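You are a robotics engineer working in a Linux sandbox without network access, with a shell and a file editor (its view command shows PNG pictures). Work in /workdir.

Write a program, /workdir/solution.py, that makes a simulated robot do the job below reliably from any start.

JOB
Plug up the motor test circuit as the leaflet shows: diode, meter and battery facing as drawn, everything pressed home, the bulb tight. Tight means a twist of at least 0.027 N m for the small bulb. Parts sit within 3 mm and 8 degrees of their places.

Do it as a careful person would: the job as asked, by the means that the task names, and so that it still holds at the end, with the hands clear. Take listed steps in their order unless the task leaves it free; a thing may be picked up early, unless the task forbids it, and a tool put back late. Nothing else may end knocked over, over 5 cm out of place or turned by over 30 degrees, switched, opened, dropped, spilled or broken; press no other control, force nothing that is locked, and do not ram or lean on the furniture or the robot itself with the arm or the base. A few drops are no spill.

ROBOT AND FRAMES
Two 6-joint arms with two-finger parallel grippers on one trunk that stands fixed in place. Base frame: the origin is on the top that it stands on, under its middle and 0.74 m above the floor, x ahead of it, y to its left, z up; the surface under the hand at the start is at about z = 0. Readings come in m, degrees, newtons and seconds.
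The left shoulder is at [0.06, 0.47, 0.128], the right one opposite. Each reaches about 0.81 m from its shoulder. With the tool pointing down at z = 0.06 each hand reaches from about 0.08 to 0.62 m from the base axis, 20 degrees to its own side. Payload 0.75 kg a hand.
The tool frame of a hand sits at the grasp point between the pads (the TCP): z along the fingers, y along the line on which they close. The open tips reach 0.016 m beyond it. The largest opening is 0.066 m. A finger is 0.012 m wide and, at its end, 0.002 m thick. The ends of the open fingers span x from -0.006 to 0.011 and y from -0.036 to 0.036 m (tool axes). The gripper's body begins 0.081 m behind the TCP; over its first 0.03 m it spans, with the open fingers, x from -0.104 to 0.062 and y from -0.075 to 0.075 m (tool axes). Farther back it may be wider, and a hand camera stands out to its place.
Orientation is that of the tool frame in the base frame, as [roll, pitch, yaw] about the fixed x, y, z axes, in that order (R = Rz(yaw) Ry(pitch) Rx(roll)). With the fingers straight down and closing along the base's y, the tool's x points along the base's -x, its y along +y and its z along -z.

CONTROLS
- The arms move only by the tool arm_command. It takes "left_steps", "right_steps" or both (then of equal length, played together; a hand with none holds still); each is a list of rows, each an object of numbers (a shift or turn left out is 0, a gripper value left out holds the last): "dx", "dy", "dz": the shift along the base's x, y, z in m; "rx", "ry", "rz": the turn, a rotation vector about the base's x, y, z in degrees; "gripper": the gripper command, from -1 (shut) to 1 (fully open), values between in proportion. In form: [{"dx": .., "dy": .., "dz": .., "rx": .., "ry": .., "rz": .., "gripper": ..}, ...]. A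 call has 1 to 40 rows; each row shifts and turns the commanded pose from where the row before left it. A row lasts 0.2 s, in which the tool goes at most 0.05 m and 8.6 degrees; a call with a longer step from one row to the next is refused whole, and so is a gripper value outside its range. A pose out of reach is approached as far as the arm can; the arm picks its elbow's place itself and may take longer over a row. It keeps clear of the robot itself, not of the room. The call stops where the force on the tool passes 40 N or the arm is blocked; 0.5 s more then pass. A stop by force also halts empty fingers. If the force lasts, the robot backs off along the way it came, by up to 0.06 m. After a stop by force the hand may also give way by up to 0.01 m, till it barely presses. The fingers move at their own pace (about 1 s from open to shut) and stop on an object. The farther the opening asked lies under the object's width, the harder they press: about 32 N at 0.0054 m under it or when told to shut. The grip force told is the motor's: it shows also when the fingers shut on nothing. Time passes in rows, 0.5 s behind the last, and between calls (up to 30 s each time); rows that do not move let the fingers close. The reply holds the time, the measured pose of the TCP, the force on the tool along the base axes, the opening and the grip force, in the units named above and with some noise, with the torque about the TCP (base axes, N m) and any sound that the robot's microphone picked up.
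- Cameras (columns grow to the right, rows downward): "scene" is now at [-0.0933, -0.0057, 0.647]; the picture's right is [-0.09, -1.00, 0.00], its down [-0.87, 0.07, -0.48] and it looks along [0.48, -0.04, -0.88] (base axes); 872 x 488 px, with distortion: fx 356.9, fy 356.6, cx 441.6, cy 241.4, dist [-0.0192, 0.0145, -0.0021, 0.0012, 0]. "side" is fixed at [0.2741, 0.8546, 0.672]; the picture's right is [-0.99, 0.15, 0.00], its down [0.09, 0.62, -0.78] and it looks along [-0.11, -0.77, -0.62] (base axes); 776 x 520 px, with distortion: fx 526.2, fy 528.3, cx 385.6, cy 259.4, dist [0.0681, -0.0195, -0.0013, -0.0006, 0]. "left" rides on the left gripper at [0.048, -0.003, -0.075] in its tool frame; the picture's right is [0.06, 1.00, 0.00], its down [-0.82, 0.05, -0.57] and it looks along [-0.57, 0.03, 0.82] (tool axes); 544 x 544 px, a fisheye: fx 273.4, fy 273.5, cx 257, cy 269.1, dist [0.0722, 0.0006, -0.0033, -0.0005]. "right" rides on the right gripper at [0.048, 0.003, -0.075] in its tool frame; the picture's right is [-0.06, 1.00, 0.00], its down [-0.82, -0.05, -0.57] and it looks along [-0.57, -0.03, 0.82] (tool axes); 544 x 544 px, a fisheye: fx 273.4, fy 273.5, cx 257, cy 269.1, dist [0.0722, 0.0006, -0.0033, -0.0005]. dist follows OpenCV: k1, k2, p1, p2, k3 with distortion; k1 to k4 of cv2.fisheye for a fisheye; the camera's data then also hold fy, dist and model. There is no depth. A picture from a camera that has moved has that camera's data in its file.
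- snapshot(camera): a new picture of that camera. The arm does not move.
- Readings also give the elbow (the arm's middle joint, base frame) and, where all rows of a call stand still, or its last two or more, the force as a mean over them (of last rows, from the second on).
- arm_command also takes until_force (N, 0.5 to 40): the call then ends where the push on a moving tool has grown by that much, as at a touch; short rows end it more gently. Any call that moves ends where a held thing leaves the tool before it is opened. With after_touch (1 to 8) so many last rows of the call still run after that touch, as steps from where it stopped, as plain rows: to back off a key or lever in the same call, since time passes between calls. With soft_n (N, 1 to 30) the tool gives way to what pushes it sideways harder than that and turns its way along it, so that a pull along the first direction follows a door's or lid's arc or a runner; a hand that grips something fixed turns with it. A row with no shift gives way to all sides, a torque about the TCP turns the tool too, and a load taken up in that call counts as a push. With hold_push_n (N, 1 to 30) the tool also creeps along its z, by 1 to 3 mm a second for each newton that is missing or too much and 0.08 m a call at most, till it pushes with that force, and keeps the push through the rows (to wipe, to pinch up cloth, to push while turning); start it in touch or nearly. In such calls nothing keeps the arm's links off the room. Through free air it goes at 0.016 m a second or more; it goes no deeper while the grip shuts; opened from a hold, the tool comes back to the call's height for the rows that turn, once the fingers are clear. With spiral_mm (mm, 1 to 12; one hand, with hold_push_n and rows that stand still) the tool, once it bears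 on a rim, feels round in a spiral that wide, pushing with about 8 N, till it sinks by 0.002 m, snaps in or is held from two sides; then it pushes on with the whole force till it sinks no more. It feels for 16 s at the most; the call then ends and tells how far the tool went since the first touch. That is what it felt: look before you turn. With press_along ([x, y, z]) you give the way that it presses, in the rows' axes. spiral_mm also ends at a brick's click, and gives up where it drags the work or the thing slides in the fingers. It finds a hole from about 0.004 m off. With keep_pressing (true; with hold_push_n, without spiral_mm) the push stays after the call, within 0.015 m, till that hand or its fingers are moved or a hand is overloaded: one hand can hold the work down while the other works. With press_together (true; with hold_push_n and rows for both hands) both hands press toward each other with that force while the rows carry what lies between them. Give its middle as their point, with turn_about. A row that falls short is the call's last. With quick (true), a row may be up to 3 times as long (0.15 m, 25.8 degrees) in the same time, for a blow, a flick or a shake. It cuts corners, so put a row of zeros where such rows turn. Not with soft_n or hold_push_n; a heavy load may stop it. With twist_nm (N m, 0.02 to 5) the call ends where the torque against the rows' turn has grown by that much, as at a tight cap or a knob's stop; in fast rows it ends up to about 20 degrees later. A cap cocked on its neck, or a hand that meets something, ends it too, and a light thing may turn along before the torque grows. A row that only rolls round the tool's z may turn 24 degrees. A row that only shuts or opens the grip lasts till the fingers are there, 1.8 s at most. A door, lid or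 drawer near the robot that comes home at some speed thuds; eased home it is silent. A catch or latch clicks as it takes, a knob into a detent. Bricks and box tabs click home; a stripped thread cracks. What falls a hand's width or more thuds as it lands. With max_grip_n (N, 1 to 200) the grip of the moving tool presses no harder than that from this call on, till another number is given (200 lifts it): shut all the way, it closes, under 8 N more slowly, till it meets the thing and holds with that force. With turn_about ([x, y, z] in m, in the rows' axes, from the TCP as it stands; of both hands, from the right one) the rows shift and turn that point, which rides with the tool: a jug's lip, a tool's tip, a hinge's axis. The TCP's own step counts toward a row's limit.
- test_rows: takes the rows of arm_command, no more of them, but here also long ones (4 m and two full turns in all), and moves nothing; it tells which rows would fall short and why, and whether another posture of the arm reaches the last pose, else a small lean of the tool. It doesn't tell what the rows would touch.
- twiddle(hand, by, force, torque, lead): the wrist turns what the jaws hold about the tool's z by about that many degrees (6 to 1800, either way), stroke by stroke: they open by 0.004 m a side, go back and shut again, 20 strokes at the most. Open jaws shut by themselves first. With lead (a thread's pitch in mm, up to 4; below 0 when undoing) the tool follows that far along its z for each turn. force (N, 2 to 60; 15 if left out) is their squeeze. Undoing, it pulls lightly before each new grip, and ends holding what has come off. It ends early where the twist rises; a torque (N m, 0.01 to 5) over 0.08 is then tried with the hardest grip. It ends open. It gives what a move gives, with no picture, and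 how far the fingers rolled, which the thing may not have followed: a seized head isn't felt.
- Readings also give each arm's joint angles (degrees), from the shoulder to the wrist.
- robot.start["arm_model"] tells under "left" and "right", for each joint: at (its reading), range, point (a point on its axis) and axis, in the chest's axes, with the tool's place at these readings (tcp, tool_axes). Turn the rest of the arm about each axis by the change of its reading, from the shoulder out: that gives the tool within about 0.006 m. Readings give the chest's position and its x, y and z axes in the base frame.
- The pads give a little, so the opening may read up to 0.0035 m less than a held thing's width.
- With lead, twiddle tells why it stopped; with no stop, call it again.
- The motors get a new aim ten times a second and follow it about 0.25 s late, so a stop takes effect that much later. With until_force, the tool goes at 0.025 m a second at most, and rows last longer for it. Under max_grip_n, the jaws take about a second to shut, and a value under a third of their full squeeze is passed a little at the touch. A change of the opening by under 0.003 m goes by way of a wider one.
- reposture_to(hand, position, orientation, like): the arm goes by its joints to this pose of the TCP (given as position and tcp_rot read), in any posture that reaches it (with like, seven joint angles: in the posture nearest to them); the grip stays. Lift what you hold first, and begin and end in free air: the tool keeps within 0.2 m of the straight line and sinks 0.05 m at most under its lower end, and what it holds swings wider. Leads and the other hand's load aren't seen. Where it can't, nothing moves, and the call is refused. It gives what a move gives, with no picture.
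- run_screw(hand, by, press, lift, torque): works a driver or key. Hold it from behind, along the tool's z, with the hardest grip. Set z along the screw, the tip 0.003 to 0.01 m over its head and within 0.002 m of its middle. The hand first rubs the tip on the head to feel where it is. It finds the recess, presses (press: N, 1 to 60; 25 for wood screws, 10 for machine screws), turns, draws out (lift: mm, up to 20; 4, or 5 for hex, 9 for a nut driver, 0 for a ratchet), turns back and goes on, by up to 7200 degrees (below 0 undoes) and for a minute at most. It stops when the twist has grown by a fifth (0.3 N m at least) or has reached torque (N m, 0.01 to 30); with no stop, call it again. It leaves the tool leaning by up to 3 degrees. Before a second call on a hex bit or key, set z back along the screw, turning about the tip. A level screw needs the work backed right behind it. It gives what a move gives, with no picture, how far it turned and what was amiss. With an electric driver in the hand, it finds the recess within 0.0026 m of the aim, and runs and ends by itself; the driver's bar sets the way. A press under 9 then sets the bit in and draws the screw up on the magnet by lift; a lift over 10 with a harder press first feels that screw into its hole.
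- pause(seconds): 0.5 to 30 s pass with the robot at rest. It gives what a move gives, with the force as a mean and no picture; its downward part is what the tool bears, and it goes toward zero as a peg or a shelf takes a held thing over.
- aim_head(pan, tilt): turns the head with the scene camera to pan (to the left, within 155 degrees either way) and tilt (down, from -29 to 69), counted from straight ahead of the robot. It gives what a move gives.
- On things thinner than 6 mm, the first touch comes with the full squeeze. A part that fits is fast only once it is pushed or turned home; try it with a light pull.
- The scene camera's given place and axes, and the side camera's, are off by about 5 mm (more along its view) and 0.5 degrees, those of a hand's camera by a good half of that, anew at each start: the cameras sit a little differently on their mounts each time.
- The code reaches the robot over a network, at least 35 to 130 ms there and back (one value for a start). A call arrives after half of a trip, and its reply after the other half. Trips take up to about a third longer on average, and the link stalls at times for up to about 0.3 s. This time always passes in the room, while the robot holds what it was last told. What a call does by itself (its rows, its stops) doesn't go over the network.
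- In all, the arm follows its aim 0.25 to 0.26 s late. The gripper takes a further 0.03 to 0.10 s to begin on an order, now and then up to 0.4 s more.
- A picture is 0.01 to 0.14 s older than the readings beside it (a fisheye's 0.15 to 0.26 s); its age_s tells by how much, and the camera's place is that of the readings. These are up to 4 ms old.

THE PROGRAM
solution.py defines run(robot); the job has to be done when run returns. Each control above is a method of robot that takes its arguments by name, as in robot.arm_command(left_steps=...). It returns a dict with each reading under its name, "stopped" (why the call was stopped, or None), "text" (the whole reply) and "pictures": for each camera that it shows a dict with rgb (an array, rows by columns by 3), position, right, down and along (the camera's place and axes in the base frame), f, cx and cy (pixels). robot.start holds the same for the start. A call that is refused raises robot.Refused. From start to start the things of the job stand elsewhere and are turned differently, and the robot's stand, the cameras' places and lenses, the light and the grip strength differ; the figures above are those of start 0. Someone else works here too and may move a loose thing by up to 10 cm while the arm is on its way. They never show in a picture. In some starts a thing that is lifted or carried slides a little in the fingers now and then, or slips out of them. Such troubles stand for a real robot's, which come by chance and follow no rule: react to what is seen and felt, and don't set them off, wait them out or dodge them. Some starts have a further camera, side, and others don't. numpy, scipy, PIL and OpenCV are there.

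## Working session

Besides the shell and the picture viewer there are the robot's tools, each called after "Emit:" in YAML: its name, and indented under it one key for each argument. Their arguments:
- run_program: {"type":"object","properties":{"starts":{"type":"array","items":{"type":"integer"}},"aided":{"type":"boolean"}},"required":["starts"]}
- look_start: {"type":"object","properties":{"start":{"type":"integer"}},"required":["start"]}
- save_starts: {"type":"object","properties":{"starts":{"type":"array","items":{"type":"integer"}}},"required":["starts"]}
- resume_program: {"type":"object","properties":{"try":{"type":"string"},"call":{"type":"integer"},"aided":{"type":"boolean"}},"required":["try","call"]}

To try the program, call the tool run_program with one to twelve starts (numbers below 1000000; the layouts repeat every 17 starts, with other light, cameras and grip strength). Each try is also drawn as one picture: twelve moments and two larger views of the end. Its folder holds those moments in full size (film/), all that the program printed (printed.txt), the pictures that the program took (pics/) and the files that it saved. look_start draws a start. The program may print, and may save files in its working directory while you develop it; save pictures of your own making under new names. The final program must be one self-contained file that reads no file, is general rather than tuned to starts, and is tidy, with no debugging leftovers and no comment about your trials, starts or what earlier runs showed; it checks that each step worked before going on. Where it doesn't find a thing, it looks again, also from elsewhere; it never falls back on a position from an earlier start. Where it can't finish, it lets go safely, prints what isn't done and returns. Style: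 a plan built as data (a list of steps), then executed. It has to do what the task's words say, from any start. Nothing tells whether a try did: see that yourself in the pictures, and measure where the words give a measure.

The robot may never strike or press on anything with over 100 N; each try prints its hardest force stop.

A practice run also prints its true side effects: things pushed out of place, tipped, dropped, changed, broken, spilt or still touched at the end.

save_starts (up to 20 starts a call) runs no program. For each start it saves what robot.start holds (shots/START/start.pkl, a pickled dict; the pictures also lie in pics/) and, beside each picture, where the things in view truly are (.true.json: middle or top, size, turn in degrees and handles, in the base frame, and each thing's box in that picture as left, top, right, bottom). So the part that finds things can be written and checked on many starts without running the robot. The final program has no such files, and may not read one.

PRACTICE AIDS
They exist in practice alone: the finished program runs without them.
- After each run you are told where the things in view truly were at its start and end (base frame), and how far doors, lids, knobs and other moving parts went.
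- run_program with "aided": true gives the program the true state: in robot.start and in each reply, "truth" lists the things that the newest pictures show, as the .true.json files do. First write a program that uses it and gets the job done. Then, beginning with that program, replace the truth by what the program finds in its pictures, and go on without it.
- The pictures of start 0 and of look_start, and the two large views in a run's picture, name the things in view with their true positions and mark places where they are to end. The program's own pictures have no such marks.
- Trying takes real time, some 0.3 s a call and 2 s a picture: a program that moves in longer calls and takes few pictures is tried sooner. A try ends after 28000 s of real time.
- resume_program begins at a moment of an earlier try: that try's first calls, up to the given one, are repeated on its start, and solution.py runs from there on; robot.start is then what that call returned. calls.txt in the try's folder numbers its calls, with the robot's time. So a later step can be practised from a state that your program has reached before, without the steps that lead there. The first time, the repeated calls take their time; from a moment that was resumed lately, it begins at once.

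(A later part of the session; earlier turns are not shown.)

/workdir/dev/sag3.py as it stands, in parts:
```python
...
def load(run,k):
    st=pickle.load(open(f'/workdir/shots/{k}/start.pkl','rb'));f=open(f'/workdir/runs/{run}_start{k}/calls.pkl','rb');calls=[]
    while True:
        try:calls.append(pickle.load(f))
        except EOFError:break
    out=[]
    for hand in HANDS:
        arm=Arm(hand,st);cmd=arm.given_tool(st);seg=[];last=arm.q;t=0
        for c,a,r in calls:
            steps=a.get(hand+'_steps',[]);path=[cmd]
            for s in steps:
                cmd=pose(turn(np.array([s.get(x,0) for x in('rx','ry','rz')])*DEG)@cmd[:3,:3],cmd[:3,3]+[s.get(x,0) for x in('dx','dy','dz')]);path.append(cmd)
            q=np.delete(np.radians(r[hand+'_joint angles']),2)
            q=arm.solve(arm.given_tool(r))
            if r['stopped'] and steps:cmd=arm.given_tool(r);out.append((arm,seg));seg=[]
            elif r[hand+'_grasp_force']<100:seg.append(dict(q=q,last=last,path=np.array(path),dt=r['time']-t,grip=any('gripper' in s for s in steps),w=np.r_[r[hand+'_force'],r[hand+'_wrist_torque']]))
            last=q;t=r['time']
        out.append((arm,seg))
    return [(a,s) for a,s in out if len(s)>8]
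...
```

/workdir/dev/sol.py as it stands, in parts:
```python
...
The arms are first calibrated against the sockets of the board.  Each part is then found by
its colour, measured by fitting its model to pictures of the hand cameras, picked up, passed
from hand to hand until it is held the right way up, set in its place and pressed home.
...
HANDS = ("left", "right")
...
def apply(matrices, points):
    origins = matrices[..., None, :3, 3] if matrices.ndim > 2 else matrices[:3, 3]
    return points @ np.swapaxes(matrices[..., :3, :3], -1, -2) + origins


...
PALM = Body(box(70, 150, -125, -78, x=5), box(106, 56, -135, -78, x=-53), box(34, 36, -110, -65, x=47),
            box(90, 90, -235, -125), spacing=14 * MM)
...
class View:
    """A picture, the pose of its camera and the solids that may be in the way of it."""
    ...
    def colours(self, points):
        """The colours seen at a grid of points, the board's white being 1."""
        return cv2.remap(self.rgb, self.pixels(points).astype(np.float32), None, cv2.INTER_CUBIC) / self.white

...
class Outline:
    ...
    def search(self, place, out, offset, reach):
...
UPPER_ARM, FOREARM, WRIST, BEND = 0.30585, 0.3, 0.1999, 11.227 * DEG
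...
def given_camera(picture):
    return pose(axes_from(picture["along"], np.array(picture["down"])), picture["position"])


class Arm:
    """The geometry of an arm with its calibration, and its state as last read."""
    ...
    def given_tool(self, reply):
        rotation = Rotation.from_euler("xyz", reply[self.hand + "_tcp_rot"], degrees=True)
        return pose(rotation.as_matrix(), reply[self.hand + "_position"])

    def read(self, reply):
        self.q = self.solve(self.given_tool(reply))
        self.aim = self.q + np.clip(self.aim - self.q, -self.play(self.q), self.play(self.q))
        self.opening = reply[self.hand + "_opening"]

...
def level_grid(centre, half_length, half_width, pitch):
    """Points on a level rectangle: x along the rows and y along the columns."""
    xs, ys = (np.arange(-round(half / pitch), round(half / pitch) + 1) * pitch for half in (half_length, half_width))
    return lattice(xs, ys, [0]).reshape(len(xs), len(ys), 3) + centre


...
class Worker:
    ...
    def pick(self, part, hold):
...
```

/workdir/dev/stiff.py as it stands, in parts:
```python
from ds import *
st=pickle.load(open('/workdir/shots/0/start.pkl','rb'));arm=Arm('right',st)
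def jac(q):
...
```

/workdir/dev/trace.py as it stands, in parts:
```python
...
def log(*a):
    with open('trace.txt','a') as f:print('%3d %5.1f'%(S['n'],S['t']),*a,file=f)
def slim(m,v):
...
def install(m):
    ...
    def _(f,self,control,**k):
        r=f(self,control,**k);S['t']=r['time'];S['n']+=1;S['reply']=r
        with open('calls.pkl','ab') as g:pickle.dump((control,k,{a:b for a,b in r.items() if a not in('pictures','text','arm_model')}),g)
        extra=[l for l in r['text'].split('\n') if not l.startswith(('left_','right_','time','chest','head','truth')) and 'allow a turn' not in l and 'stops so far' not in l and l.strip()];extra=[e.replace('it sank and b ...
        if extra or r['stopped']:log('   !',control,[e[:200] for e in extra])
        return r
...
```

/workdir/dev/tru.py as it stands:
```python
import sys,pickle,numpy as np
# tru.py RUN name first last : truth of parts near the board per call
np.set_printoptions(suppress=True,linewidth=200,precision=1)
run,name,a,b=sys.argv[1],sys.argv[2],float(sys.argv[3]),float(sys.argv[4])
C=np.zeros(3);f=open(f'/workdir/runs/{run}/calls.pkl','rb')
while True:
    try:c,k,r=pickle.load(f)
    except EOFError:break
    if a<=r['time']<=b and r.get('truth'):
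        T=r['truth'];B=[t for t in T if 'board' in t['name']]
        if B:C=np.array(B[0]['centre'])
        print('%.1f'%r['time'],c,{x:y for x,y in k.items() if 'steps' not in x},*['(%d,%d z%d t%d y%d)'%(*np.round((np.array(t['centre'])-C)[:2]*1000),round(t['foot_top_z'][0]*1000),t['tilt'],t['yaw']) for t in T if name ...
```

View /workdir/v/a.png

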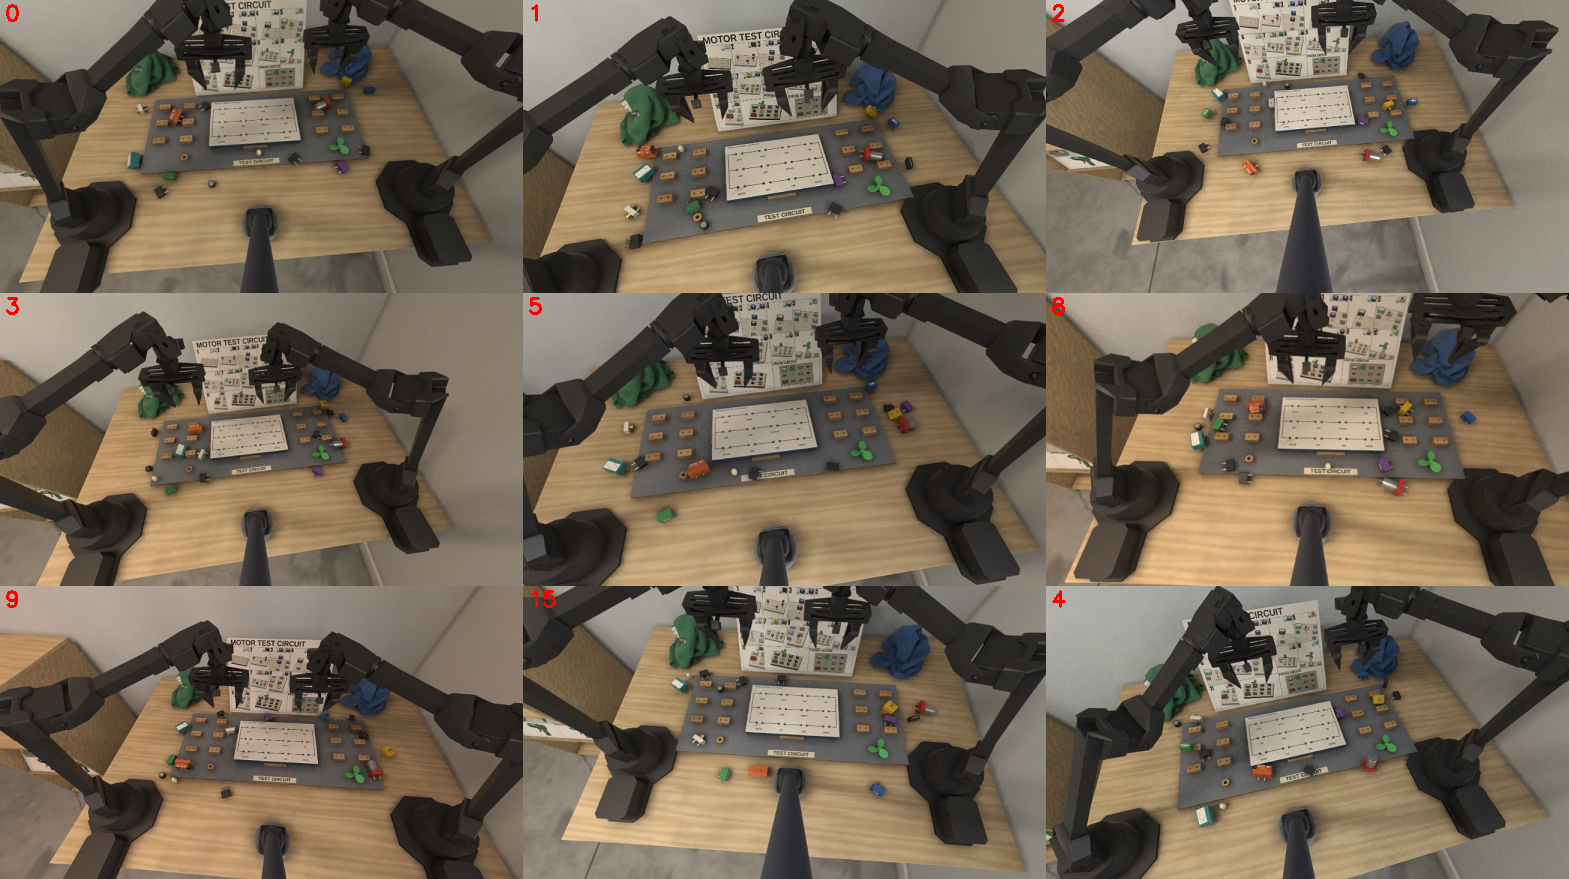

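View /workdir/start0/pics/000_side.png

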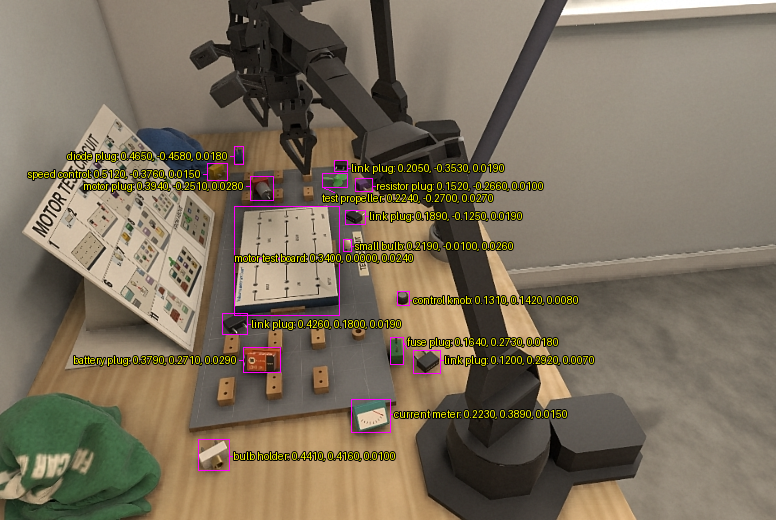

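```bash
cd /workdir/dev; cat > x.py <<'E'
import pickle,glob,numpy as np,sys,re
from sol import *
np.set_printoptions(suppress=True,linewidth=200,precision=3)
st=pickle.load(open('/workdir/shots/0/start.pkl','rb'));A={h:Arm(h,st) for h in HANDS}
for p in sorted(glob.glob('/workdir/runs/02[02]*/calls.pkl')):
    f=open(p,'rb');R=[];B=np.zeros(3);txt=open(p.replace('calls.pkl','trace.txt')).read()
    m=re.search(r'TRUTH board \[(.*?)\]',txt);B=np.array(eval(m[1])) if m else np.array([.24,0,0])
    while True:
        try:c,k,r=pickle.load(f)
        except EOFError:break
        a=A['right'];T=a.given_tool(r);W=T[:3,3]-WRIST*T[:3,2];a2=A['left'];T2=a2.given_tool(r)
        R.append((r['right_elbow'][1]-B[1],W[1]-B[1],apply(T,PALM.corners)[:,1].min()-B[1],r['left_elbow'][1]-B[1],apply(T2,PALM.corners)[:,1].max()-B[1],max(apply(t,PALM.corners)[:,0].max() for t in(T,T2))-B[0],'blocked' in (r['stopped'] or '')))
    R=np.array(R);ok=R[R[:,6]==0];print(p[14:-10],B[:2],ok[:,:3].min(0),ok[:,3:6].max(0),R[R[:,6]>0][:,:3],set(re.findall(r'the (\w+ [\w ]+) leant',txt)))
# bird's eye at z=0 and z=-0.74 from scene picture
ims=[]
for k in(3,9):
    s=pickle.load(open(f'/workdir/shots/{k}/start.pkl','rb'));pic=s['pictures']['scene'];v=View(pic,given_camera(pic),[1]*3)
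    for z in(0,-.74):
        g=level_grid(np.array([.2,-.1,z]),.7,.8,.004);im=np.uint8(np.clip(v.colours(g),0,255))[::-1,::-1,::-1].copy()
        for y in(-.6,-.7):j=int((.7-y)/.004);im[::6,j]=(0,0,255)
        for x in(.7,.8):i=int((.9-x)/.004);im[i,::6]=(0,0,255)
        ims.append(im)
cv2.imwrite('/workdir/v/a.png',np.hstack(ims))
E
python3 x.py
```

```text
020_start1 [ 0.29  -0.051] [-0.489 -0.541 -0.611] [0.576 0.629 0.253] [] set()
020_start2 [ 0.29 -0.05] [-0.482 -0.466 -0.535] [0.611 0.632 0.29 ] [] set()
020_start3 [ 0.34  -0.001] [-0.511 -0.503 -0.578] [0.52  0.637 0.265] [] set()
020_start4 [ 0.29 -0.05] [-0.487 -0.592 -0.653] [0.617 0.632 0.295] [] set()
022_start10 [ 0.29 -0.05] [-0.477 -0.554 -0.622] [0.614 0.682 0.279] [] set()
022_start11 [ 0.34  -0.001] [-0.559 -0.5   -0.576] [0.53  0.585 0.243] [] set()
022_start12 [0.34 0.  ] [-0.534 -0.51  -0.581] [0.548 0.593 0.25 ] [] set()
022_start13 [ 0.34  -0.001] [-0.547 -0.508 -0.581] [0.553 0.628 0.274] [] set()
022_start14 [0.34 0.  ] [-0.572 -0.502 -0.583] [0.514 0.581 0.245] [[-0.573 -0.362 -0.43 ]] {'right upper arm'}
022_start15 [0.24 0.  ] [-0.476 -0.498 -0.574] [0.573 0.576 0.211] [[-0.571 -0.358 -0.436]] {'right upper arm'}
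022_start16 [0.34 0.  ] [-0.547 -0.501 -0.582] [0.525 0.587 0.233] [] set()
022_start5 [0.34 0.  ] [-0.548 -0.523 -0.596] [0.521 0.578 0.254] [[-0.52  -0.626 -0.695]] {'right forearm'}
022_start6 [0.341 0.001] [-0.524 -0.506 -0.581] [0.537 0.594 0.264] [] set()
022_start7 [0.34 0.  ] [-0.547 -0.504 -0.58 ] [0.514 0.608 0.263] [] set()
022_start8 [ 0.29 -0.05] [-0.473 -0.517 -0.572] [0.58  0.629 0.242] [] set()
022_start9 [0.341 0.001] [-0.564 -0.517 -0.584] [0.521 0.577 0.259] [[-0.565 -0.368 -0.436]] {'right upper arm'}
```

View /workdir/v/a.png

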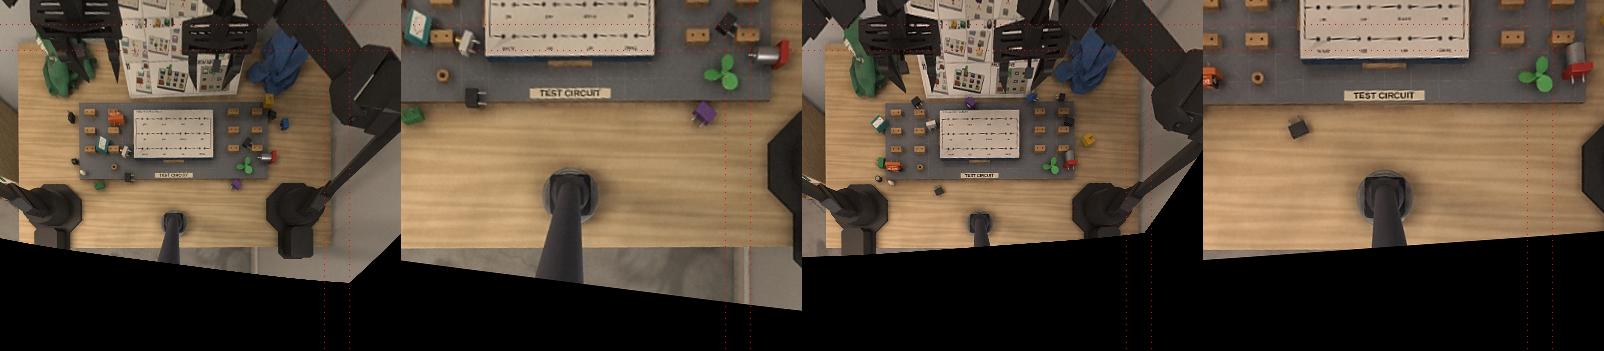

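```bash
cd /workdir; for s in 5 8 9 12 13 14 16; do echo "--- $s"; awk '/=====.*propeller/{f=1} /=====.*battery/{f=0} f' runs/022_start$s/trace.txt | grep "route\|shut\|inhand\|bear \|SETBACK" | cut -c1-170 | cut -d' ' -f2- | head -22; done
```

```text
--- 5
1056.4  route propeller 34 276 cost 2.0 r/w49/l14/c1.5+0.1/g6.5 r/w49/l15/c1.5+0.3/g6.5
1071.2   shut right 200.0 -> 44.6 moved [-0.3 -0.1  1.7] [-0.1  0.7 -0. ]
1071.2 SETBACK the fingers missed it
1080.2  route propeller 34 276 cost 2.0 r/w49/l15/c1.5+0.1/g6.5 r/w49/l15/c1.5+0.3/g6.5
1097.6   shut right 200.0 -> 44.4 moved [-0.1 -0.1  0.6] [-1.  -0.4  0.2]
1097.6 SETBACK the fingers missed it
1111.1  route propeller 34 276 cost 2.1 r/w49/l14/c1.5+0.1/g6.5 r/w49/l15/c1.5+0.4/g6.5
1125.1   shut right 200.0 -> 41.5 moved [0.1 0.2 0.3] [-2.9  0.4  0.3]
1125.1 SETBACK the fingers missed it
1134.7  route propeller 30 276 cost 2.1 r/w49/l14/c1.5+0.1/g6.5 r/w49/l15/c1.5+0.4/g6.5
1150.0   shut right 200.0 -> 22.1 moved [-0.1  0.  -0. ] [-0.7 -6.8 -1.4]
1150.0 SETBACK the fingers missed it
1159.6  route propeller 34 276 cost 2.0 r/w49/l14/c1.5+0.1/g6.5 r/w49/l15/c1.5+0.3/g6.5
1177.9   shut right 200.0 -> 44.9 moved [-0.1 -0.1  0.1] [ 1.   0.7 -0. ]
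1179.8  inhand #145 propeller True  moved(tool) [ 0.  -1.5 -1. ] [-0.7 -0.8  0.3] score 440 share 0.94 alt [ 0.1 -1.5 -1. ] [-0.9 -1.5  0.2] -5 sure 0
1187.7  inhand #146 propeller False  moved(tool) [ 0.  -1.5 -1. ] [-0.7 -0.8  0.3] score 388 share 0.92 alt [ 0.1 -1.5 -1.2] [-0.7 -1.6  0.5] +10 sure 0
1199.9   bear right 2 {} - went [-0.1  0.2 -9.1] [0.1 0.  0. ] open 44.6 part z 11.7
1203.5 SETBACK it is not in the hand as it was
1211.8  route propeller 10 276 cost 2.9 l/w49/l0/c1.0+1.7/g6.5 l/w49/l0/c1.0+0.1/g6.5
1230.8   shut left 200.0 -> 39.1 moved [ 2.5 -1.4  4.6] [-0.1 -0.  -0. ]
1230.8 SETBACK the fingers missed it
1240.2  route propeller 10 276 cost 2.7 l/w49/l0/c1.0+1.6/g6.5 l/w49/l0/c1.0+0.1/g6.5
--- 8
1209.8  route propeller 12 441 cost 1.3 r/w49/l0/c0.0+0.6/g6.5 r/w49/l0/c0.0+0.7/g6.5
1224.2   shut right 200.0 -> 48.2 moved [ 0.1 -0.1  0.1] [-0.   0.5 -0. ]
1226.2  inhand #149 propeller True  moved(tool) [-0.4 -0.4 -1. ] [-1.2  0.3  3.1] score 399 share 0.91 alt [-0.4 -0.4 -1. ] [-1.3  0.5  3.1] +9 sure 0
1235.2  inhand #150 propeller True  moved(tool) [-0.5 -0.4 -1. ] [-0.9  0.5  3.1] score 404 share 0.90 alt [-0.4 -0.5 -1.1] [-0.9  0.7  3.1] +5 sure 0
1258.3   bear right 15 {'spiral_mm': 3} snap went [ 1.8 -0.5 -9. ] [0.8 0.4 0.6] open 47.9 part z 95.5
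--- 9
1492.9  route propeller 36 273 cost 2.3 r/w49/l14/c1.5+0.1/g6.5 r/w49/l15/c1.5+0.7/g6.5
1512.4   shut right 200.0 -> 45.1 moved [-0.4 -0.  -0. ] [-0.1 -0.2 -0.2]
1514.4  inhand #185 propeller True  moved(tool) [ 0.2 -1.3 -0.7] [-0.6 -0.5 -0.4] score 430 share 0.94 alt [ 0.2 -1.3 -0.7] [-0.7 -0.7 -0.4] +0 sure 0
1518.2  inhand #186 propeller True  moved(tool) [ 0.  -1.3 -0.7] [ 0.1 -0.7  0.2] score 384 share 0.91 alt [ 0.1 -1.3 -0.8] [ 0.1 -1.3  0.2] +8 sure 0
1526.7   bear right 15 {'spiral_mm': 3} - went [ 1.3  3.4 -9.2] [ 1.6 -0.7  0.5] open 44.8 part z 94.7
1526.7  inhand #187 propeller False SLID moved(tool) [ 0.  -1.3 -0.7] [ 0.1 -0.7  0.2] score 301 share 0.77 alt [ 0.2 -1.5 -1.4] [ 0.3 -8.4 -0.1] +163 sure 0
1550.5   bear left 22 {} snap went [-0.  -3.9 -6.8] [-2.2 -1.   0.1] open 0.0 tool [ 56.2  31.8 121.5]
--- 12
1175.6  route propeller 34 315 cost 2.1 r/w49/l14/c1.5+0.1/g6.5 r/w49/l15/c1.5+0.5/g6.5
1193.9   shut right 200.0 -> 44.9 moved [-0.7 -0.1 -0.2] [0.2 0.5 0.5]
1195.8  inhand #143 propeller True  moved(tool) [ 0.1 -1.4 -1.2] [-0.5 -0.6 -0.5] score 435 share 0.94 alt [ 0.2 -1.4 -1.3] [-0.6 -0.9 -0.5] -1 sure 0
1202.8  inhand #144 propeller True  moved(tool) [ 0.1 -1.4 -1.4] [-0.6 -0.4 -0.3] score 400 share 0.93 alt [ 0.1 -1.4 -1.4] [-0.7 -0.6 -0.4] +3 sure 0
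1225.3   bear right 15 {'spiral_mm': 3} snap went [ 0.9 -0.3 -9.4] [ 1.7 -1.7 -0.2] open 44.7 part z 94.9
1243.1 SETBACK it does not sit in its place
1249.4  route propeller 28 315 cost 0.9 l/w49/l0/c0.0+0.1/g6.5 l/w49/l0/c0.0+0.7/g6.5
1261.4   shut left 200.0 -> 47.9 moved [-0.   0.6  3.6] [-0.1 -0.  -0. ]
1263.4  inhand #150 propeller True  moved(tool) [ 0.7  0.1 -3.2] [-1.5 -0.4  6.6] score 372 share 0.85 alt [ 0.7  0.1 -3.2] [-1.4 -0.7  6.7] -8 sure 0
1263.4  route propeller 1 326 cost 1.0 l/w49/l1/c0.0+0.0/g5.0 l/w49/l1/c0.0+1.0/g6.5
1265.2  inhand #151 propeller True  moved(tool) [ 0.9 -0.1 -3.2] [-1.1  0.6  6.5] score 382 share 0.86 alt [ 0.8 -0.1 -3.3] [-1.4  1.1  6.5] +1 sure 0
1271.1   bear left 15 {'spiral_mm': 4} snap went [-0.  -0.1 -8.1] [-0.7 -0.8 -0.2] open 47.7 part z 95.6
--- 13
977.4  route propeller 34 306 cost 2.1 r/w49/l14/c1.5+0.1/g6.5 r/w49/l15/c1.5+0.4/g6.5
992.3   shut right 200.0 -> 44.4 moved [-0.1 -0.3  2.3] [-0.3  1.2  0.7]
992.3 SETBACK the fingers missed it
1001.7  route propeller 34 306 cost 2.1 r/w49/l15/c1.5+0.1/g6.5 r/w49/l15/c1.5+0.4/g6.5
1018.9   shut right 200.0 -> 44.7 moved [-0.2  0.2  1. ] [-0.3 -0.3 -0.1]
1018.9 SETBACK the fingers missed it
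1032.4  route propeller 34 306 cost 2.1 r/w49/l15/c1.5+0.1/g6.5 r/w49/l15/c1.5+0.5/g6.5
1044.2   shut right 200.0 -> 41.4 moved [-0.2 -0.1  0.1] [ 1.1 -2.5  0.5]
1044.2 SETBACK the fingers missed it
1054.6  route propeller 30 306 cost 2.1 r/w49/l14/c1.5+0.1/g6.5 r/w49/l15/c1.5+0.5/g6.5
1067.1   shut right 200.0 -> 20.1 moved [ 0. -0. -0.] [-2.2 -8.1 -1. ]
1067.1 SETBACK the fingers missed it
1076.8  route propeller 35 306 cost 2.0 r/w49/l14/c1.5+0.1/g6.5 r/w49/l15/c1.5+0.4/g6.5
1096.6   shut right 200.0 -> 44.7 moved [0. 0. 0.] [0.9 1.  1. ]
1096.6 SETBACK the fingers missed it
1106.5  route propeller 34 306 cost 2.2 r/w49/l15/c1.5+0.1/g6.5 r/w49/l15/c1.5+0.6/g6.5
1118.1   shut right 200.0 -> 39.3 moved [0. 0. 0.] [3.5 0.6 2.8]
1118.1 SETBACK the fingers missed it
1128.0  route propeller 34 306 cost 2.2 r/w49/l14/c1.5+0.2/g6.5 r/w49/l15/c1.5+0.6/g6.5
1143.5   shut right 200.0 -> 42.0 moved [0. 0. 0.] [-1.  -2.   0.8]
1143.5 SETBACK the fingers missed it
1153.7  route propeller 30 306 cost 2.0 r/w49/l14/c1.5+0.1/g6.5 r/w49/l15/c1.5+0.4/g6.5
--- 14
1455.6  route propeller 32 285 cost 2.1 r/w49/l14/c1.5+0.1/g6.5 r/w49/l15/c1.5+0.5/g6.5
1477.6   shut right 200.0 -> 45.2 moved [-0.6 -0.3  0.1] [-1.1 -0.8 -0.4]
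1479.6  inhand #184 propeller True  moved(tool) [ 0.4 -1.3 -0.8] [-0.4 -0.2 -0.3] score 422 share 0.92 alt [ 0.4 -1.3 -0.8] [-0.4 -0.4 -0.3] +3 sure 0
1483.5  inhand #185 propeller True  moved(tool) [ 0.3 -1.4 -0.8] [-0.4 -0.7 -0. ] score 382 share 0.92 alt [ 0.3 -1.4 -0.8] [-0.5 -1.1 -0.1] +11 sure 0
1505.7   bear right 15 {'spiral_mm': 3} snap went [  0.6  -0.5 -10.8] [ 4.2 -2.4 -0.2] open 44.5 part z 93.3
--- 16
1219.1  route propeller 35 279 cost 2.2 r/w49/l14/c1.5+0.1/g6.5 r/w49/l15/c1.5+0.5/g6.5
1236.1   shut right 200.0 -> 45.0 moved [ 0.2  0.3 -0.2] [-1.5 -0.7 -0.3]
1238.0  inhand #155 propeller True  moved(tool) [ 0.4 -1.3 -0.7] [ 0.1 -0.4 -0.1] score 399 share 0.91 alt [ 0.4 -1.3 -0.7] [ 0.1 -0.6 -0.1] -5 sure 0
1245.5  inhand #156 propeller False  moved(tool) [ 0.4 -1.3 -0.7] [ 0.1 -0.4 -0.1] score 361 share 0.91 alt [ 0.1 -1.3 -0.7] [ 0.8 -0.6  0.5] +8 sure 0
1257.6   bear right 2 {} - went [ -0.1   0.1 -11.6] [ 0.1 -0.   0. ] open 44.8 part z 7.6
1261.2 SETBACK it is not in the hand as it was
1269.0  route propeller 10 279 cost 2.5 l/w49/l0/c1.0+1.5/g6.5 l/w49/l0/c1.0+0.1/g6.5
1286.5   shut left 200.0 -> 40.3 moved [-0.7 -2.5  2.5] [-0.   0.1  0.3]
1286.5 SETBACK the fingers missed it
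1303.1  route propeller 10 279 cost 2.6 l/w49/l0/c1.0+1.5/g6.5 l/w49/l0/c1.0+0.1/g6.5
1321.7   shut left 200.0 -> 41.0 moved [ 0.5 -0.7  0.7] [0.  0.  0.2]
1321.7 SETBACK the fingers missed it
1338.0  route propeller 9 279 cost 2.7 l/w49/l0/c1.0+1.7/g6.5 l/w49/l0/c1.0+0.1/g6.5
1357.7   shut left 200.0 -> 39.6 moved [ 1.5 -1.1  3.1] [-0.2 -0.2  0.7]
1357.7 SETBACK the fingers missed it
1373.5  route propeller 7 279 cost 4.6 l/w49/l0/c1.0+3.5/g6.5 l/w49/l0/c1.0+0.1/g6.5
1390.6   shut left 200.0 -> 39.2 moved [-0.6 -1.6  4.2] [-0.1 -0.1  0.6]
1390.6 SETBACK the fingers missed it
1407.8  route propeller 8 279 cost 4.5 l/w49/l0/c1.0+3.4/g6.5 l/w49/l0/c1.0+0.1/g6.5
1431.3   shut left 200.0 -> 46.8 moved [1.  0.3 0.4] [-0.2  0.   0.8]
1433.3  inhand #172 propeller True  moved(tool) [ 0.2  0.7 -0.4] [ 0.1  2.1 -1.9] score 390 share 0.91 alt [ 0.4  0.6 -0.7] [-0.2  3.  -2.1] -3 sure 0
1436.6  inhand #173 propeller True  moved(tool) [ 0.2  0.8 -0.3] [ 0.4  2.5 -2. ] score 361 share 0.88 alt [ 0.3  0.6 -0.7] [ 0.   3.7 -2.2] +7 sure 0
```

```bash
cd /workdir; grep -B12 -A3 "SETBACK it does not sit" runs/022_start12/trace.txt runs/022_start6/trace.txt | grep -v "glide\|follow\|spread" | cut -c15-230; grep "search #" runs/022_start6/trace.txt | tail -22 | head -8 | cut -c1-150; cat dev/sheet.py
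```

```text
12/trace.txt-731 1225.3    ! arm_command ['the right went: [0.0003, 0.0005, -0.0016]', 'heard: snap']
12/trace.txt-731 1225.3   bear right 15 {'spiral_mm': 3} snap went [ 0.9 -0.3 -9.4] [ 1.7 -1.7 -0.2] open 44.7 part z 94.9
12/trace.txt-733 1228.0    ! arm_command ['heard: pop']
12/trace.txt-734 1228.0   registered 0 [ 0.  0. -0.]
12/trace.txt-734 1228.0  refit #145 propeller moved [ 0.7 -2.   2.3] [ 1.2  0.  10.3] score 560 share 0.96
12/trace.txt-740 1243.1  refit #146 propeller moved [ 0.3 -2.6  2. ] [ 2.5 -0.4 10.2] score 458 share 0.92
12/trace.txt:740 1243.1 SETBACK it does not sit in its place

6/trace.txt-395 672.0    ! arm_command ['the left went: [0.0001, 0.0, -0.0088]', 'heard: snap', 'stopped in row 1 (left hand): sank; the commanded pose is now the measured one']
6/trace.txt-395 672.0   bear left 22 {'spiral_mm': 3} snap went [  0.2   0.1 -15. ] [-1.1 -1.6 -0. ] open 34.7 part z 37.4
6/trace.txt-398 675.2   registered 6 [-0.3  0.1 -0.5]
6/trace.txt-398 675.2  refit #83 bulb holder moved [ 0.2 -0.2 -0.1] [0.  0.5 1.1] score 71 share 0.58
6/trace.txt-403 683.1  refit #84 bulb holder moved [ 0.4 -0.4  0.2] [-0.6  0.6  1.6] score 49 share 0.62
6/trace.txt:403 683.1 SETBACK it does not sit in its place
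924 1582.5  search #125 bulb holder at [-213.4  189.9   18. ] tilt 90 score -60 share 0.23 cpu 1.0
929 1591.6  search #126 bulb holder at [ 140.4 -180.8   30. ] tilt 90 score -224 share 0.14 cpu 1.4
965 1652.1  search #127 bulb holder at [ 71.2 139.6  30.9] tilt 180 score -71 share 0.43 cpu 2.0
970 1660.4  search #128 bulb holder at [-214.3  188.2   18. ] tilt 90 score -84 share 0.20 cpu 1.2
976 1673.2  search #129 bulb holder at [ 67.3 -73.2  54.9] tilt 180 score -86 share 0.29 cpu 1.6
981 1680.8  search #130 bulb holder at [  75.1 -125.9   58.8] tilt 163 score -14 share 0.40 cpu 1.7
1017 1737.5  search #131 bulb holder at [-213.5  189.7   18. ] tilt 90 score -65 share 0.22 cpu 1.2
1022 1747.6  search #132 bulb holder at [68.9 61.1 40.8] tilt 137 score -83 share 0.37 cpu 2.0
import sys,glob,cv2,numpy as np
# sheet.py RUN first last [width]
fs=[f for f in sorted(glob.glob(f'/workdir/runs/{sys.argv[1]}/f/*.jpg')) if int(sys.argv[2])<=int(f[-7:-4])<=int(sys.argv[3])]
W=1560;rows=[[]]
for f in fs:
    im=cv2.imread(f)
    if sum(i.shape[1] for i in rows[-1])+im.shape[1]>W:rows.append([])
    rows[-1].append(im)
cv2.imwrite('/workdir/v/a.png',np.vstack([np.pad(np.hstack(r),((0,0),(0,W-sum(i.shape[1] for i in r)),(0,0))) for r in rows]))
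```

```bash
cd /workdir; cat > dev/pick.py <<'E'
import sys,cv2,numpy as np
# pick.py run:n,n,n run:n ...
fs=[f'/workdir/runs/{a.split(":")[0]}/f/{int(n):03d}.jpg' for a in sys.argv[1:] for n in a.split(':')[1].split(',')]
W=1560;rows=[[]]
for f in fs:
    im=cv2.imread(f)
    if sum(i.shape[1] for i in rows[-1])+im.shape[1]>W:rows.append([])
    rows[-1].append(im)
cv2.imwrite('/workdir/v/a.png',np.vstack([np.pad(np.hstack(r),((0,0),(0,W-sum(i.shape[1] for i in r)),(0,0))) for r in rows]))
E
python3 dev/pick.py 022_start6:83,84,85 022_start12:144,145,146; grep -h "heard: pop\|heard: [^s]" runs/022*/trace.txt | cut -c1-150; python3 dev/tru.py 022_start12 propeller 1220 1250; grep "search #85\|search #86" runs/022_start6/trace.txt;  echo; for s in 5 6 7 8 9 10 11 12 13 14 16; do grep -B1 "TRUTH" runs/022_start$s/trace.txt | grep refit | sed 's/.*refit #[0-9]* //; s/ moved.*score//' | tr '\n' ';' | sed 's/ share / /g'; echo; done
```

```text
733 1228.0    ! arm_command ['heard: pop']
863 1508.4    ! arm_command ['heard: pop']
1225.3 arm_command {'hold_push_n': 15, 'press_along': [0, 0, -1], 'spiral_mm': 3} (56,31 z94 t1 y112)
1226.2 arm_command {} (55,31 z94 t0 y112)
1228.0 arm_command {} (57,29 z93 t2 y122)
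1229.5 arm_command {} (57,29 z93 t2 y122)
1235.9 arm_command {} (57,29 z93 t2 y122)
1240.0 arm_command {} (57,29 z93 t2 y122)
1243.1 arm_command {} (57,29 z93 t2 y122)
1244.8 arm_command {} (57,29 z93 t2 y122)
1246.3 arm_command {} (57,29 z93 t2 y122)
1249.4 arm_command {} (57,29 z93 t2 y122)
408 689.7  search #85 bulb holder at [-0.2 22.1 54.1] tilt 90 score -25 share 0.34 cpu 1.1
413 701.1  search #86 bulb holder at [-147.9   53.5   31.1] tilt 180 score 5 share 0.51 cpu 1.1

link 218 0.95;link 215 0.97;link 234 0.98;link 252 0.98;diode 294 0.76;resistor 250 0.90;meter 152 0.67;bulb holder 80 0.74;bulb 85 0.89;speed control 319 0.98;fuse 386 0.90;knob 91 0.88;motor 179 0.79;propeller 455 0.89;battery 153 0.64;
link 236 0.98;link 351 0.99;link 256 0.97;link 267 0.97;diode 275 0.76;resistor 260 0.91;meter 46 0.63;
link 230 0.94;link 255 0.99;link 234 0.98;link 238 0.94;diode 260 0.80;resistor 424 0.95;meter 65 0.66;bulb holder 60 0.69;
link 211 0.89;link 234 0.96;link 245 0.99;link 297 0.95;diode 275 0.77;resistor 293 0.91;meter 195 0.69;bulb holder 71 0.71;bulb 96 0.89;speed control 366 0.93;fuse 352 0.96;knob 130 0.94;motor 180 0.84;propeller 509 0.94;battery 354 0.63;
link 340 0.82;link 258 0.99;link 231 0.97;diode 249 0.80;resistor 336 0.90;meter 216 0.68;bulb holder 91 0.80;bulb 65 0.75;speed control 376 0.97;fuse 289 0.88;knob 153 0.96;motor 224 0.87;
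link 318 0.99;link 250 0.99;link 303 0.99;link 338 0.99;diode 196 0.70;resistor 334 0.94;meter 175 0.65;bulb holder 140 0.77;
link 255 0.96;link 312 0.99;link 251 0.86;diode 253 0.79;resistor 284 0.88;meter 75 0.63;
link 251 0.97;link 249 0.89;link 243 0.97;diode 246 0.79;resistor 274 0.91;meter 99 0.64;bulb holder 81 0.58;bulb 64 0.83;speed control 330 0.89;fuse 283 0.86;knob 88 0.98;motor 243 0.83;propeller 469 0.91;battery 123 0.60;
link 232 0.97;link 274 0.99;link 214 0.86;link 389 0.95;diode 270 0.75;resistor 288 0.92;meter 84 0.67;bulb holder 121 0.64;bulb 86 0.83;speed control 392 0.97;fuse 330 0.93;knob 143 0.90;motor 218 0.86;
link 267 0.98;link 208 0.92;link 239 0.89;link 214 0.97;diode 206 0.72;resistor 235 0.88;meter 138 0.68;bulb holder 88 0.78;bulb 75 0.87;speed control 389 0.95;fuse 322 0.88;knob 88 0.97;motor 247 0.83;propeller 184 0.45;
link 270 0.99;link 338 0.99;link 244 0.98;link 328 0.99;diode 359 0.77;resistor 282 0.93;meter 209 0.66;bulb holder 72 0.73;bulb 73 0.85;speed control 363 0.94;fuse 275 0.86;knob 157 0.96;motor 196 0.84;propeller 513 0.95;battery 103 0.67;
```

View /workdir/v/a.png

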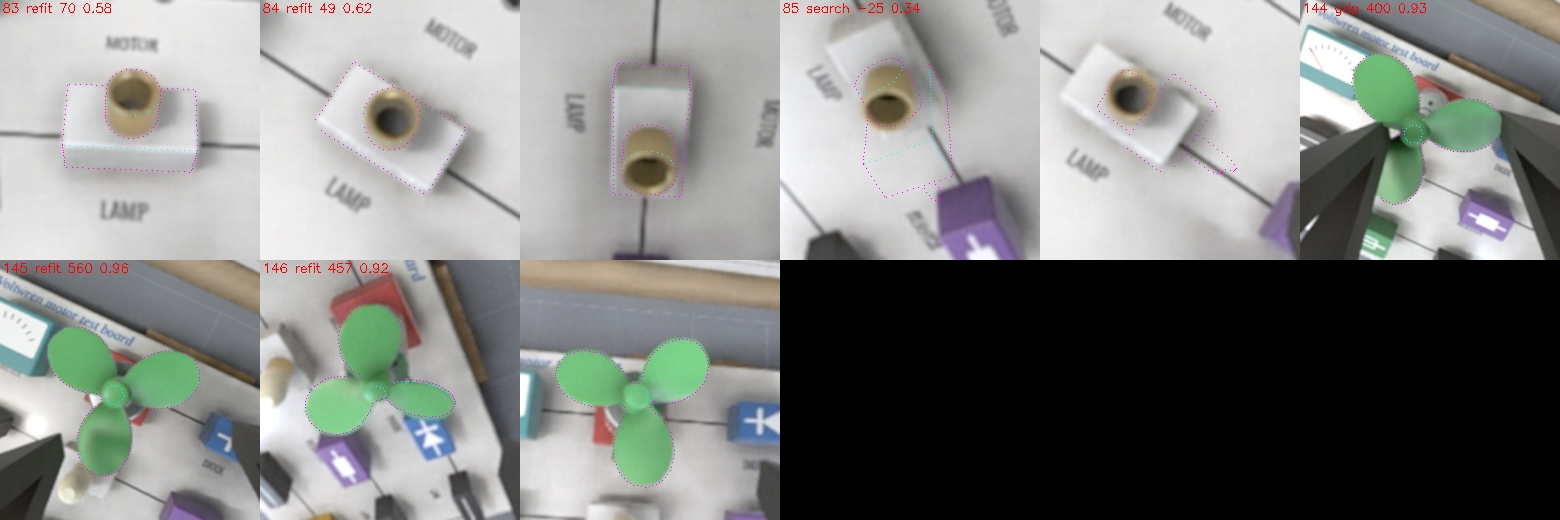

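```bash
cd /workdir; for s in 7 10; do echo "--- $s";  awk '/=====.*set_in bulb 1/{f=1} f' runs/022_start$s/trace.txt | grep "route\|shut\|inhand\|bear \|SETBACK\|search\|offered" | cut -c1-200 | cut -d' ' -f2- | head -26; done
```

```text
--- 7
753.0  route bulb 16 2688 cost 9.1 l/w8/l29/c2.4+2.7/g6.5 r/w15/l78/c1.3+0.0/g5.0 r/w15/l15/c1.3+0.1/g6.5
766.7   shut left 18.0 -> 7.8 moved [-0.2 -0.5 -0.4] [0.4 0.2 0.6]
768.7  inhand #95 bulb False  moved(tool) [0. 0. 0.] [ 0. -0.  0.] score 16 share 0.84 alt [ 1.2  0.3 -2.4] [ 0.1 -1.1  0.2] +48 sure 0
782.9   bear left 2 {} - went [-0.6 -0.5 -9.5] [-0.1  0.2  0. ] open 7.8 part z 14.7
785.8 SETBACK it is not in the hand as it was
794.2  search #96 bulb at [-204.6   -1.4    7.7] tilt 90 score 149 share 0.82 cpu 0.4
794.2  route bulb 16 2688 cost inf 
807.8   shut left 18.0 -> 13.9 moved [ 0.3 -0.2 -0.6] [-0.1 -0.   0.1]
809.9  inhand #99 bulb True  moved(tool) [ 0.1  0.1 -1.4] [-0.1  0.5  0. ] score 101 share 0.94 alt [ 0.8  0.  -2.7] [-0.1  3.  -0. ] -3 sure 0
823.6   bear left 2 {} - went [ -0.1  -0.1 -13.5] [-0.1 -0.  -0.1] open 13.9 part z 9.3
826.5 SETBACK there was no way to its place from where it lay
843.6  search #100 bulb at [-210.5    1.     7.5] tilt 90 score 122 share 0.79 cpu 0.4
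843.6  route bulb 24 2688 cost 7.9 r/w8/l29/c2.4+1.6/g6.5 l/w15/l78/c1.4+0.0/g5.0 l/w15/l0/c1.4+0.0/g6.5
860.7   shut right 18.0 -> 7.8 moved [-0.1  0.   0. ] [ 1.3 -0.6  0.4]
862.8  inhand #103 bulb False  moved(tool) [0. 0. 0.] [-0. -0. -0.] score 5 share 0.74 alt [ 1.2 -0.5 -1.5] [-0.5  0.7 -0.8] +57 sure 0
874.0   bear right 2 {} - went [ -0.2  -0.4 -12.3] [ 0.  -0.1 -0. ] open 7.8 part z 14.0
876.9 SETBACK it is not in the hand as it was
885.0  search #104 bulb at [-203.     0.8    7.7] tilt 90 score 116 share 0.71 cpu 0.4
885.0  route bulb 16 2688 cost inf 
904.2   shut left 18.0 -> 13.9 moved [-0.2 -0.9  1. ] [-0.2 -0.  -0. ]
906.3  inhand #107 bulb True  moved(tool) [ 1.1  0.1 -1.2] [-0.1  0.4 -0.1] score 106 share 0.93 alt [ 1.6  0.  -2.2] [-0.1  2.5 -0.2] -9 sure 0
916.9   bear left 2 {} - went [ -0.   -0.1 -11.7] [-0.1 -0.   0. ] open 13.9 part z 8.7
919.8 SETBACK there was no way to its place from where it lay
928.1  search #108 bulb at [-209.4   -1.5    7.5] tilt 90 score 160 share 0.83 cpu 0.4
928.1  route bulb 26 2688 cost 8.1 l/w8/l30/c2.4+1.7/g6.5 r/w15/l78/c1.3+0.0/g5.0 r/w15/l15/c1.3+0.1/g6.5
943.3   shut left 18.0 -> 8.1 moved [-0.3  0.5 -0.5] [0. 0. 0.]
--- 10
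903.5  route bulb 19 3672 cost 7.7 l/w8/l29/c2.4+1.4/g6.5 r/w15/l78/c1.4+0.0/g5.0 r/w15/l0/c1.4+0.0/g6.5
917.1   shut left 18.0 -> 7.8 moved [-0.4 -1.  -0.4] [0.1 0.  0.5]
919.1  inhand #113 bulb True  moved(tool) [ 1.4  0.2 -1.8] [ 0.2 -0.3  0.3] score 29 share 0.93 alt [ 1.8  0.2 -2.5] [ 0.3 -0.6  0.5] +21 sure 0
919.1  route bulb 1 3672 cost 3.9 l/w8/l29/c0.0+0.0/g5.0 r/w15/l77/c1.4+0.0/g5.0 r/w15/l0/c1.4+0.0/g6.5
927.4  inhand #114 bulb False  moved(tool) [ 1.4  0.2 -1.8] [ 0.2 -0.3  0.3] score 23 share 0.99 alt [ 2.4  0.1 -3. ] [0.1 0.4 0.1] +5 sure 0
935.5   bear left 2 {} - went [-0.6  0.2 -5.1] [-0.  -0.  -0.1] open 7.8 part z 14.9
938.2 SETBACK it is not in the hand as it was
952.7  search #115 bulb at [-207.6  -38.2    7.6] tilt 90 score 138 share 0.87 cpu 0.5
952.7  route bulb 6 3672 cost inf 
965.0   shut right 18.0 -> 13.8 moved [-0.1 -0.2 -0.1] [ 0.5 -0.3 -0.6]
967.0  inhand #118 bulb True  moved(tool) [ 0.8 -0.1 -1.7] [ 0.1  0.4 -0.3] score 96 share 0.88 alt [ 0.2 -0.  -0.2] [ 0.2 -5.6 -0.2] -26 sure 0
974.1   bear right 2 {} - went [ 0.1  0.1 -8.6] [ 0.1  0.1 -0. ] open 13.8 part z 14.1
976.8 SETBACK there was no way to its place from where it lay
984.9  search #119 bulb at [-206.7  -31.2    7.7] tilt 90 score 146 share 0.87 cpu 0.5
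984.9  route bulb 6 3672 cost inf 
1003.8   shut left 18.0 -> 13.8 moved [ 0.7  0.7 -0.6] [ 0.  -0.1  0.2]
1005.7  inhand #122 bulb True  moved(tool) [ 1.2  0.2 -1.6] [-0.1  0.2 -0.8] score 96 share 0.91 alt [ 1.8  0.2 -2.7] [-0.2  2.2 -0.9] -14 sure 0
1015.3   bear left 2 {} - went [ -0.1   0.5 -11.3] [ 0.  -0.  -0.1] open 13.8 part z 12.1
1018.0 SETBACK there was no way to its place from where it lay
1026.1  search #123 bulb at [-210.2  139.8    7.5] tilt 90 score 131 share 0.80 cpu 0.5
1026.1  route bulb 7 3672 cost inf 
1038.4   shut left 18.0 -> 13.8 moved [-0.1 -0.5  0.4] [-0.  -0.   0.1]
1040.4  inhand #126 bulb True  moved(tool) [ 0.9  0.1 -1.7] [-0.   0.5 -0. ] score 98 share 0.95 alt [ 1.5  0.1 -2.5] [-0.  2.  0.] -3 sure 0
1053.4   bear left 2 {} - went [  0.    0.6 -12.1] [ 0.1 -0.   0. ] open 13.8 part z 11.3
1056.1 SETBACK there was no way to its place from where it lay
1072.0  search #127 bulb at [-211.   -31.2    7.6] tilt 90 score 138 share 0.80 cpu 0.5
```

```bash
cd /workdir; python3 dev/pick.py 022_start7:93,95,99,103,107 022_start10:111,113,114,118; for s in 5 8 9 12 13 14 16; do echo "--- $s";  awk '/=====.*set_in bulb 1/{f=1} /=====.*screw/{f=0} f' runs/022_start$s/trace.txt | grep "route\|inhand\|SETBACK\|offered" | sed 's/moved.*score/score/; s/alt.*//' | cut -c1-150 | cut -d' ' -f2- | head -9; done
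```

```text
--- 5
647.9  route bulb 269 2688 cost 1.0 l/w15/l0/c1.0+0.0/g6.5 l/w15/l0/c1.0+0.0/g6.5
666.2  inhand #91 bulb True  score 68 share 0.98 
671.0  inhand #92 bulb True  score 72 share 0.95 
683.0  inhand #93 bulb True  score 76 share 0.95 
--- 8
825.0  route bulb 283 3540 cost 1.0 l/w15/l0/c1.0+0.0/g6.5 l/w15/l0/c1.0+0.0/g6.5
840.8  inhand #107 bulb True  score 68 share 0.94 
843.3  inhand #108 bulb True  score 72 share 0.96 
864.4  inhand #109 bulb True  score 73 share 0.96 
--- 9
893.9  route bulb 34 2712 cost 2.8 l/w15/l15/c1.0+1.5/g6.5 l/w15/l15/c1.0+0.3/g6.5
906.9  inhand #126 bulb True  score 59 share 0.86 
916.5  inhand #127 bulb True  score 84 share 0.96 
927.2  inhand #128 bulb True  score 69 share 0.89 
--- 12
709.9  route bulb 168 2712 cost 1.0 l/w15/l0/c1.0+0.0/g6.5 l/w15/l0/c1.0+0.0/g6.5
729.5  inhand #99 bulb True  score 79 share 0.96 
732.4  inhand #100 bulb True  score 69 share 0.88 
746.3  inhand #101 bulb True  score 78 share 0.96 
--- 13
622.8  route bulb 80 2688 cost 1.0 l/w15/l0/c1.0+0.0/g6.5 l/w15/l0/c1.0+0.0/g6.5
640.8  inhand #83 bulb True  score 82 share 1.00 
643.8  inhand #84 bulb True  score 75 share 0.98 
660.6  inhand #85 bulb True  score 43 share 0.66 
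--- 14
1029.7  route bulb 184 2688 cost 1.0 l/w15/l0/c1.0+0.0/g6.5 l/w15/l0/c1.0+0.0/g6.5
1046.3  inhand #142 bulb True  score 42 share 0.74 
1054.2  inhand #143 bulb True  score 74 share 0.96 
1063.3  inhand #144 bulb True  score 80 share 0.97 
--- 16
802.4  route bulb 268 2688 cost 1.3 r/w15/l14/c1.1+0.1/g6.5 r/w15/l15/c1.1+0.1/g6.5
820.6  inhand #115 bulb True  score 70 share 0.92 
825.2  inhand #116 bulb True  score 60 share 0.86 
837.7  inhand #117 bulb True  score 67 share 0.89 
```

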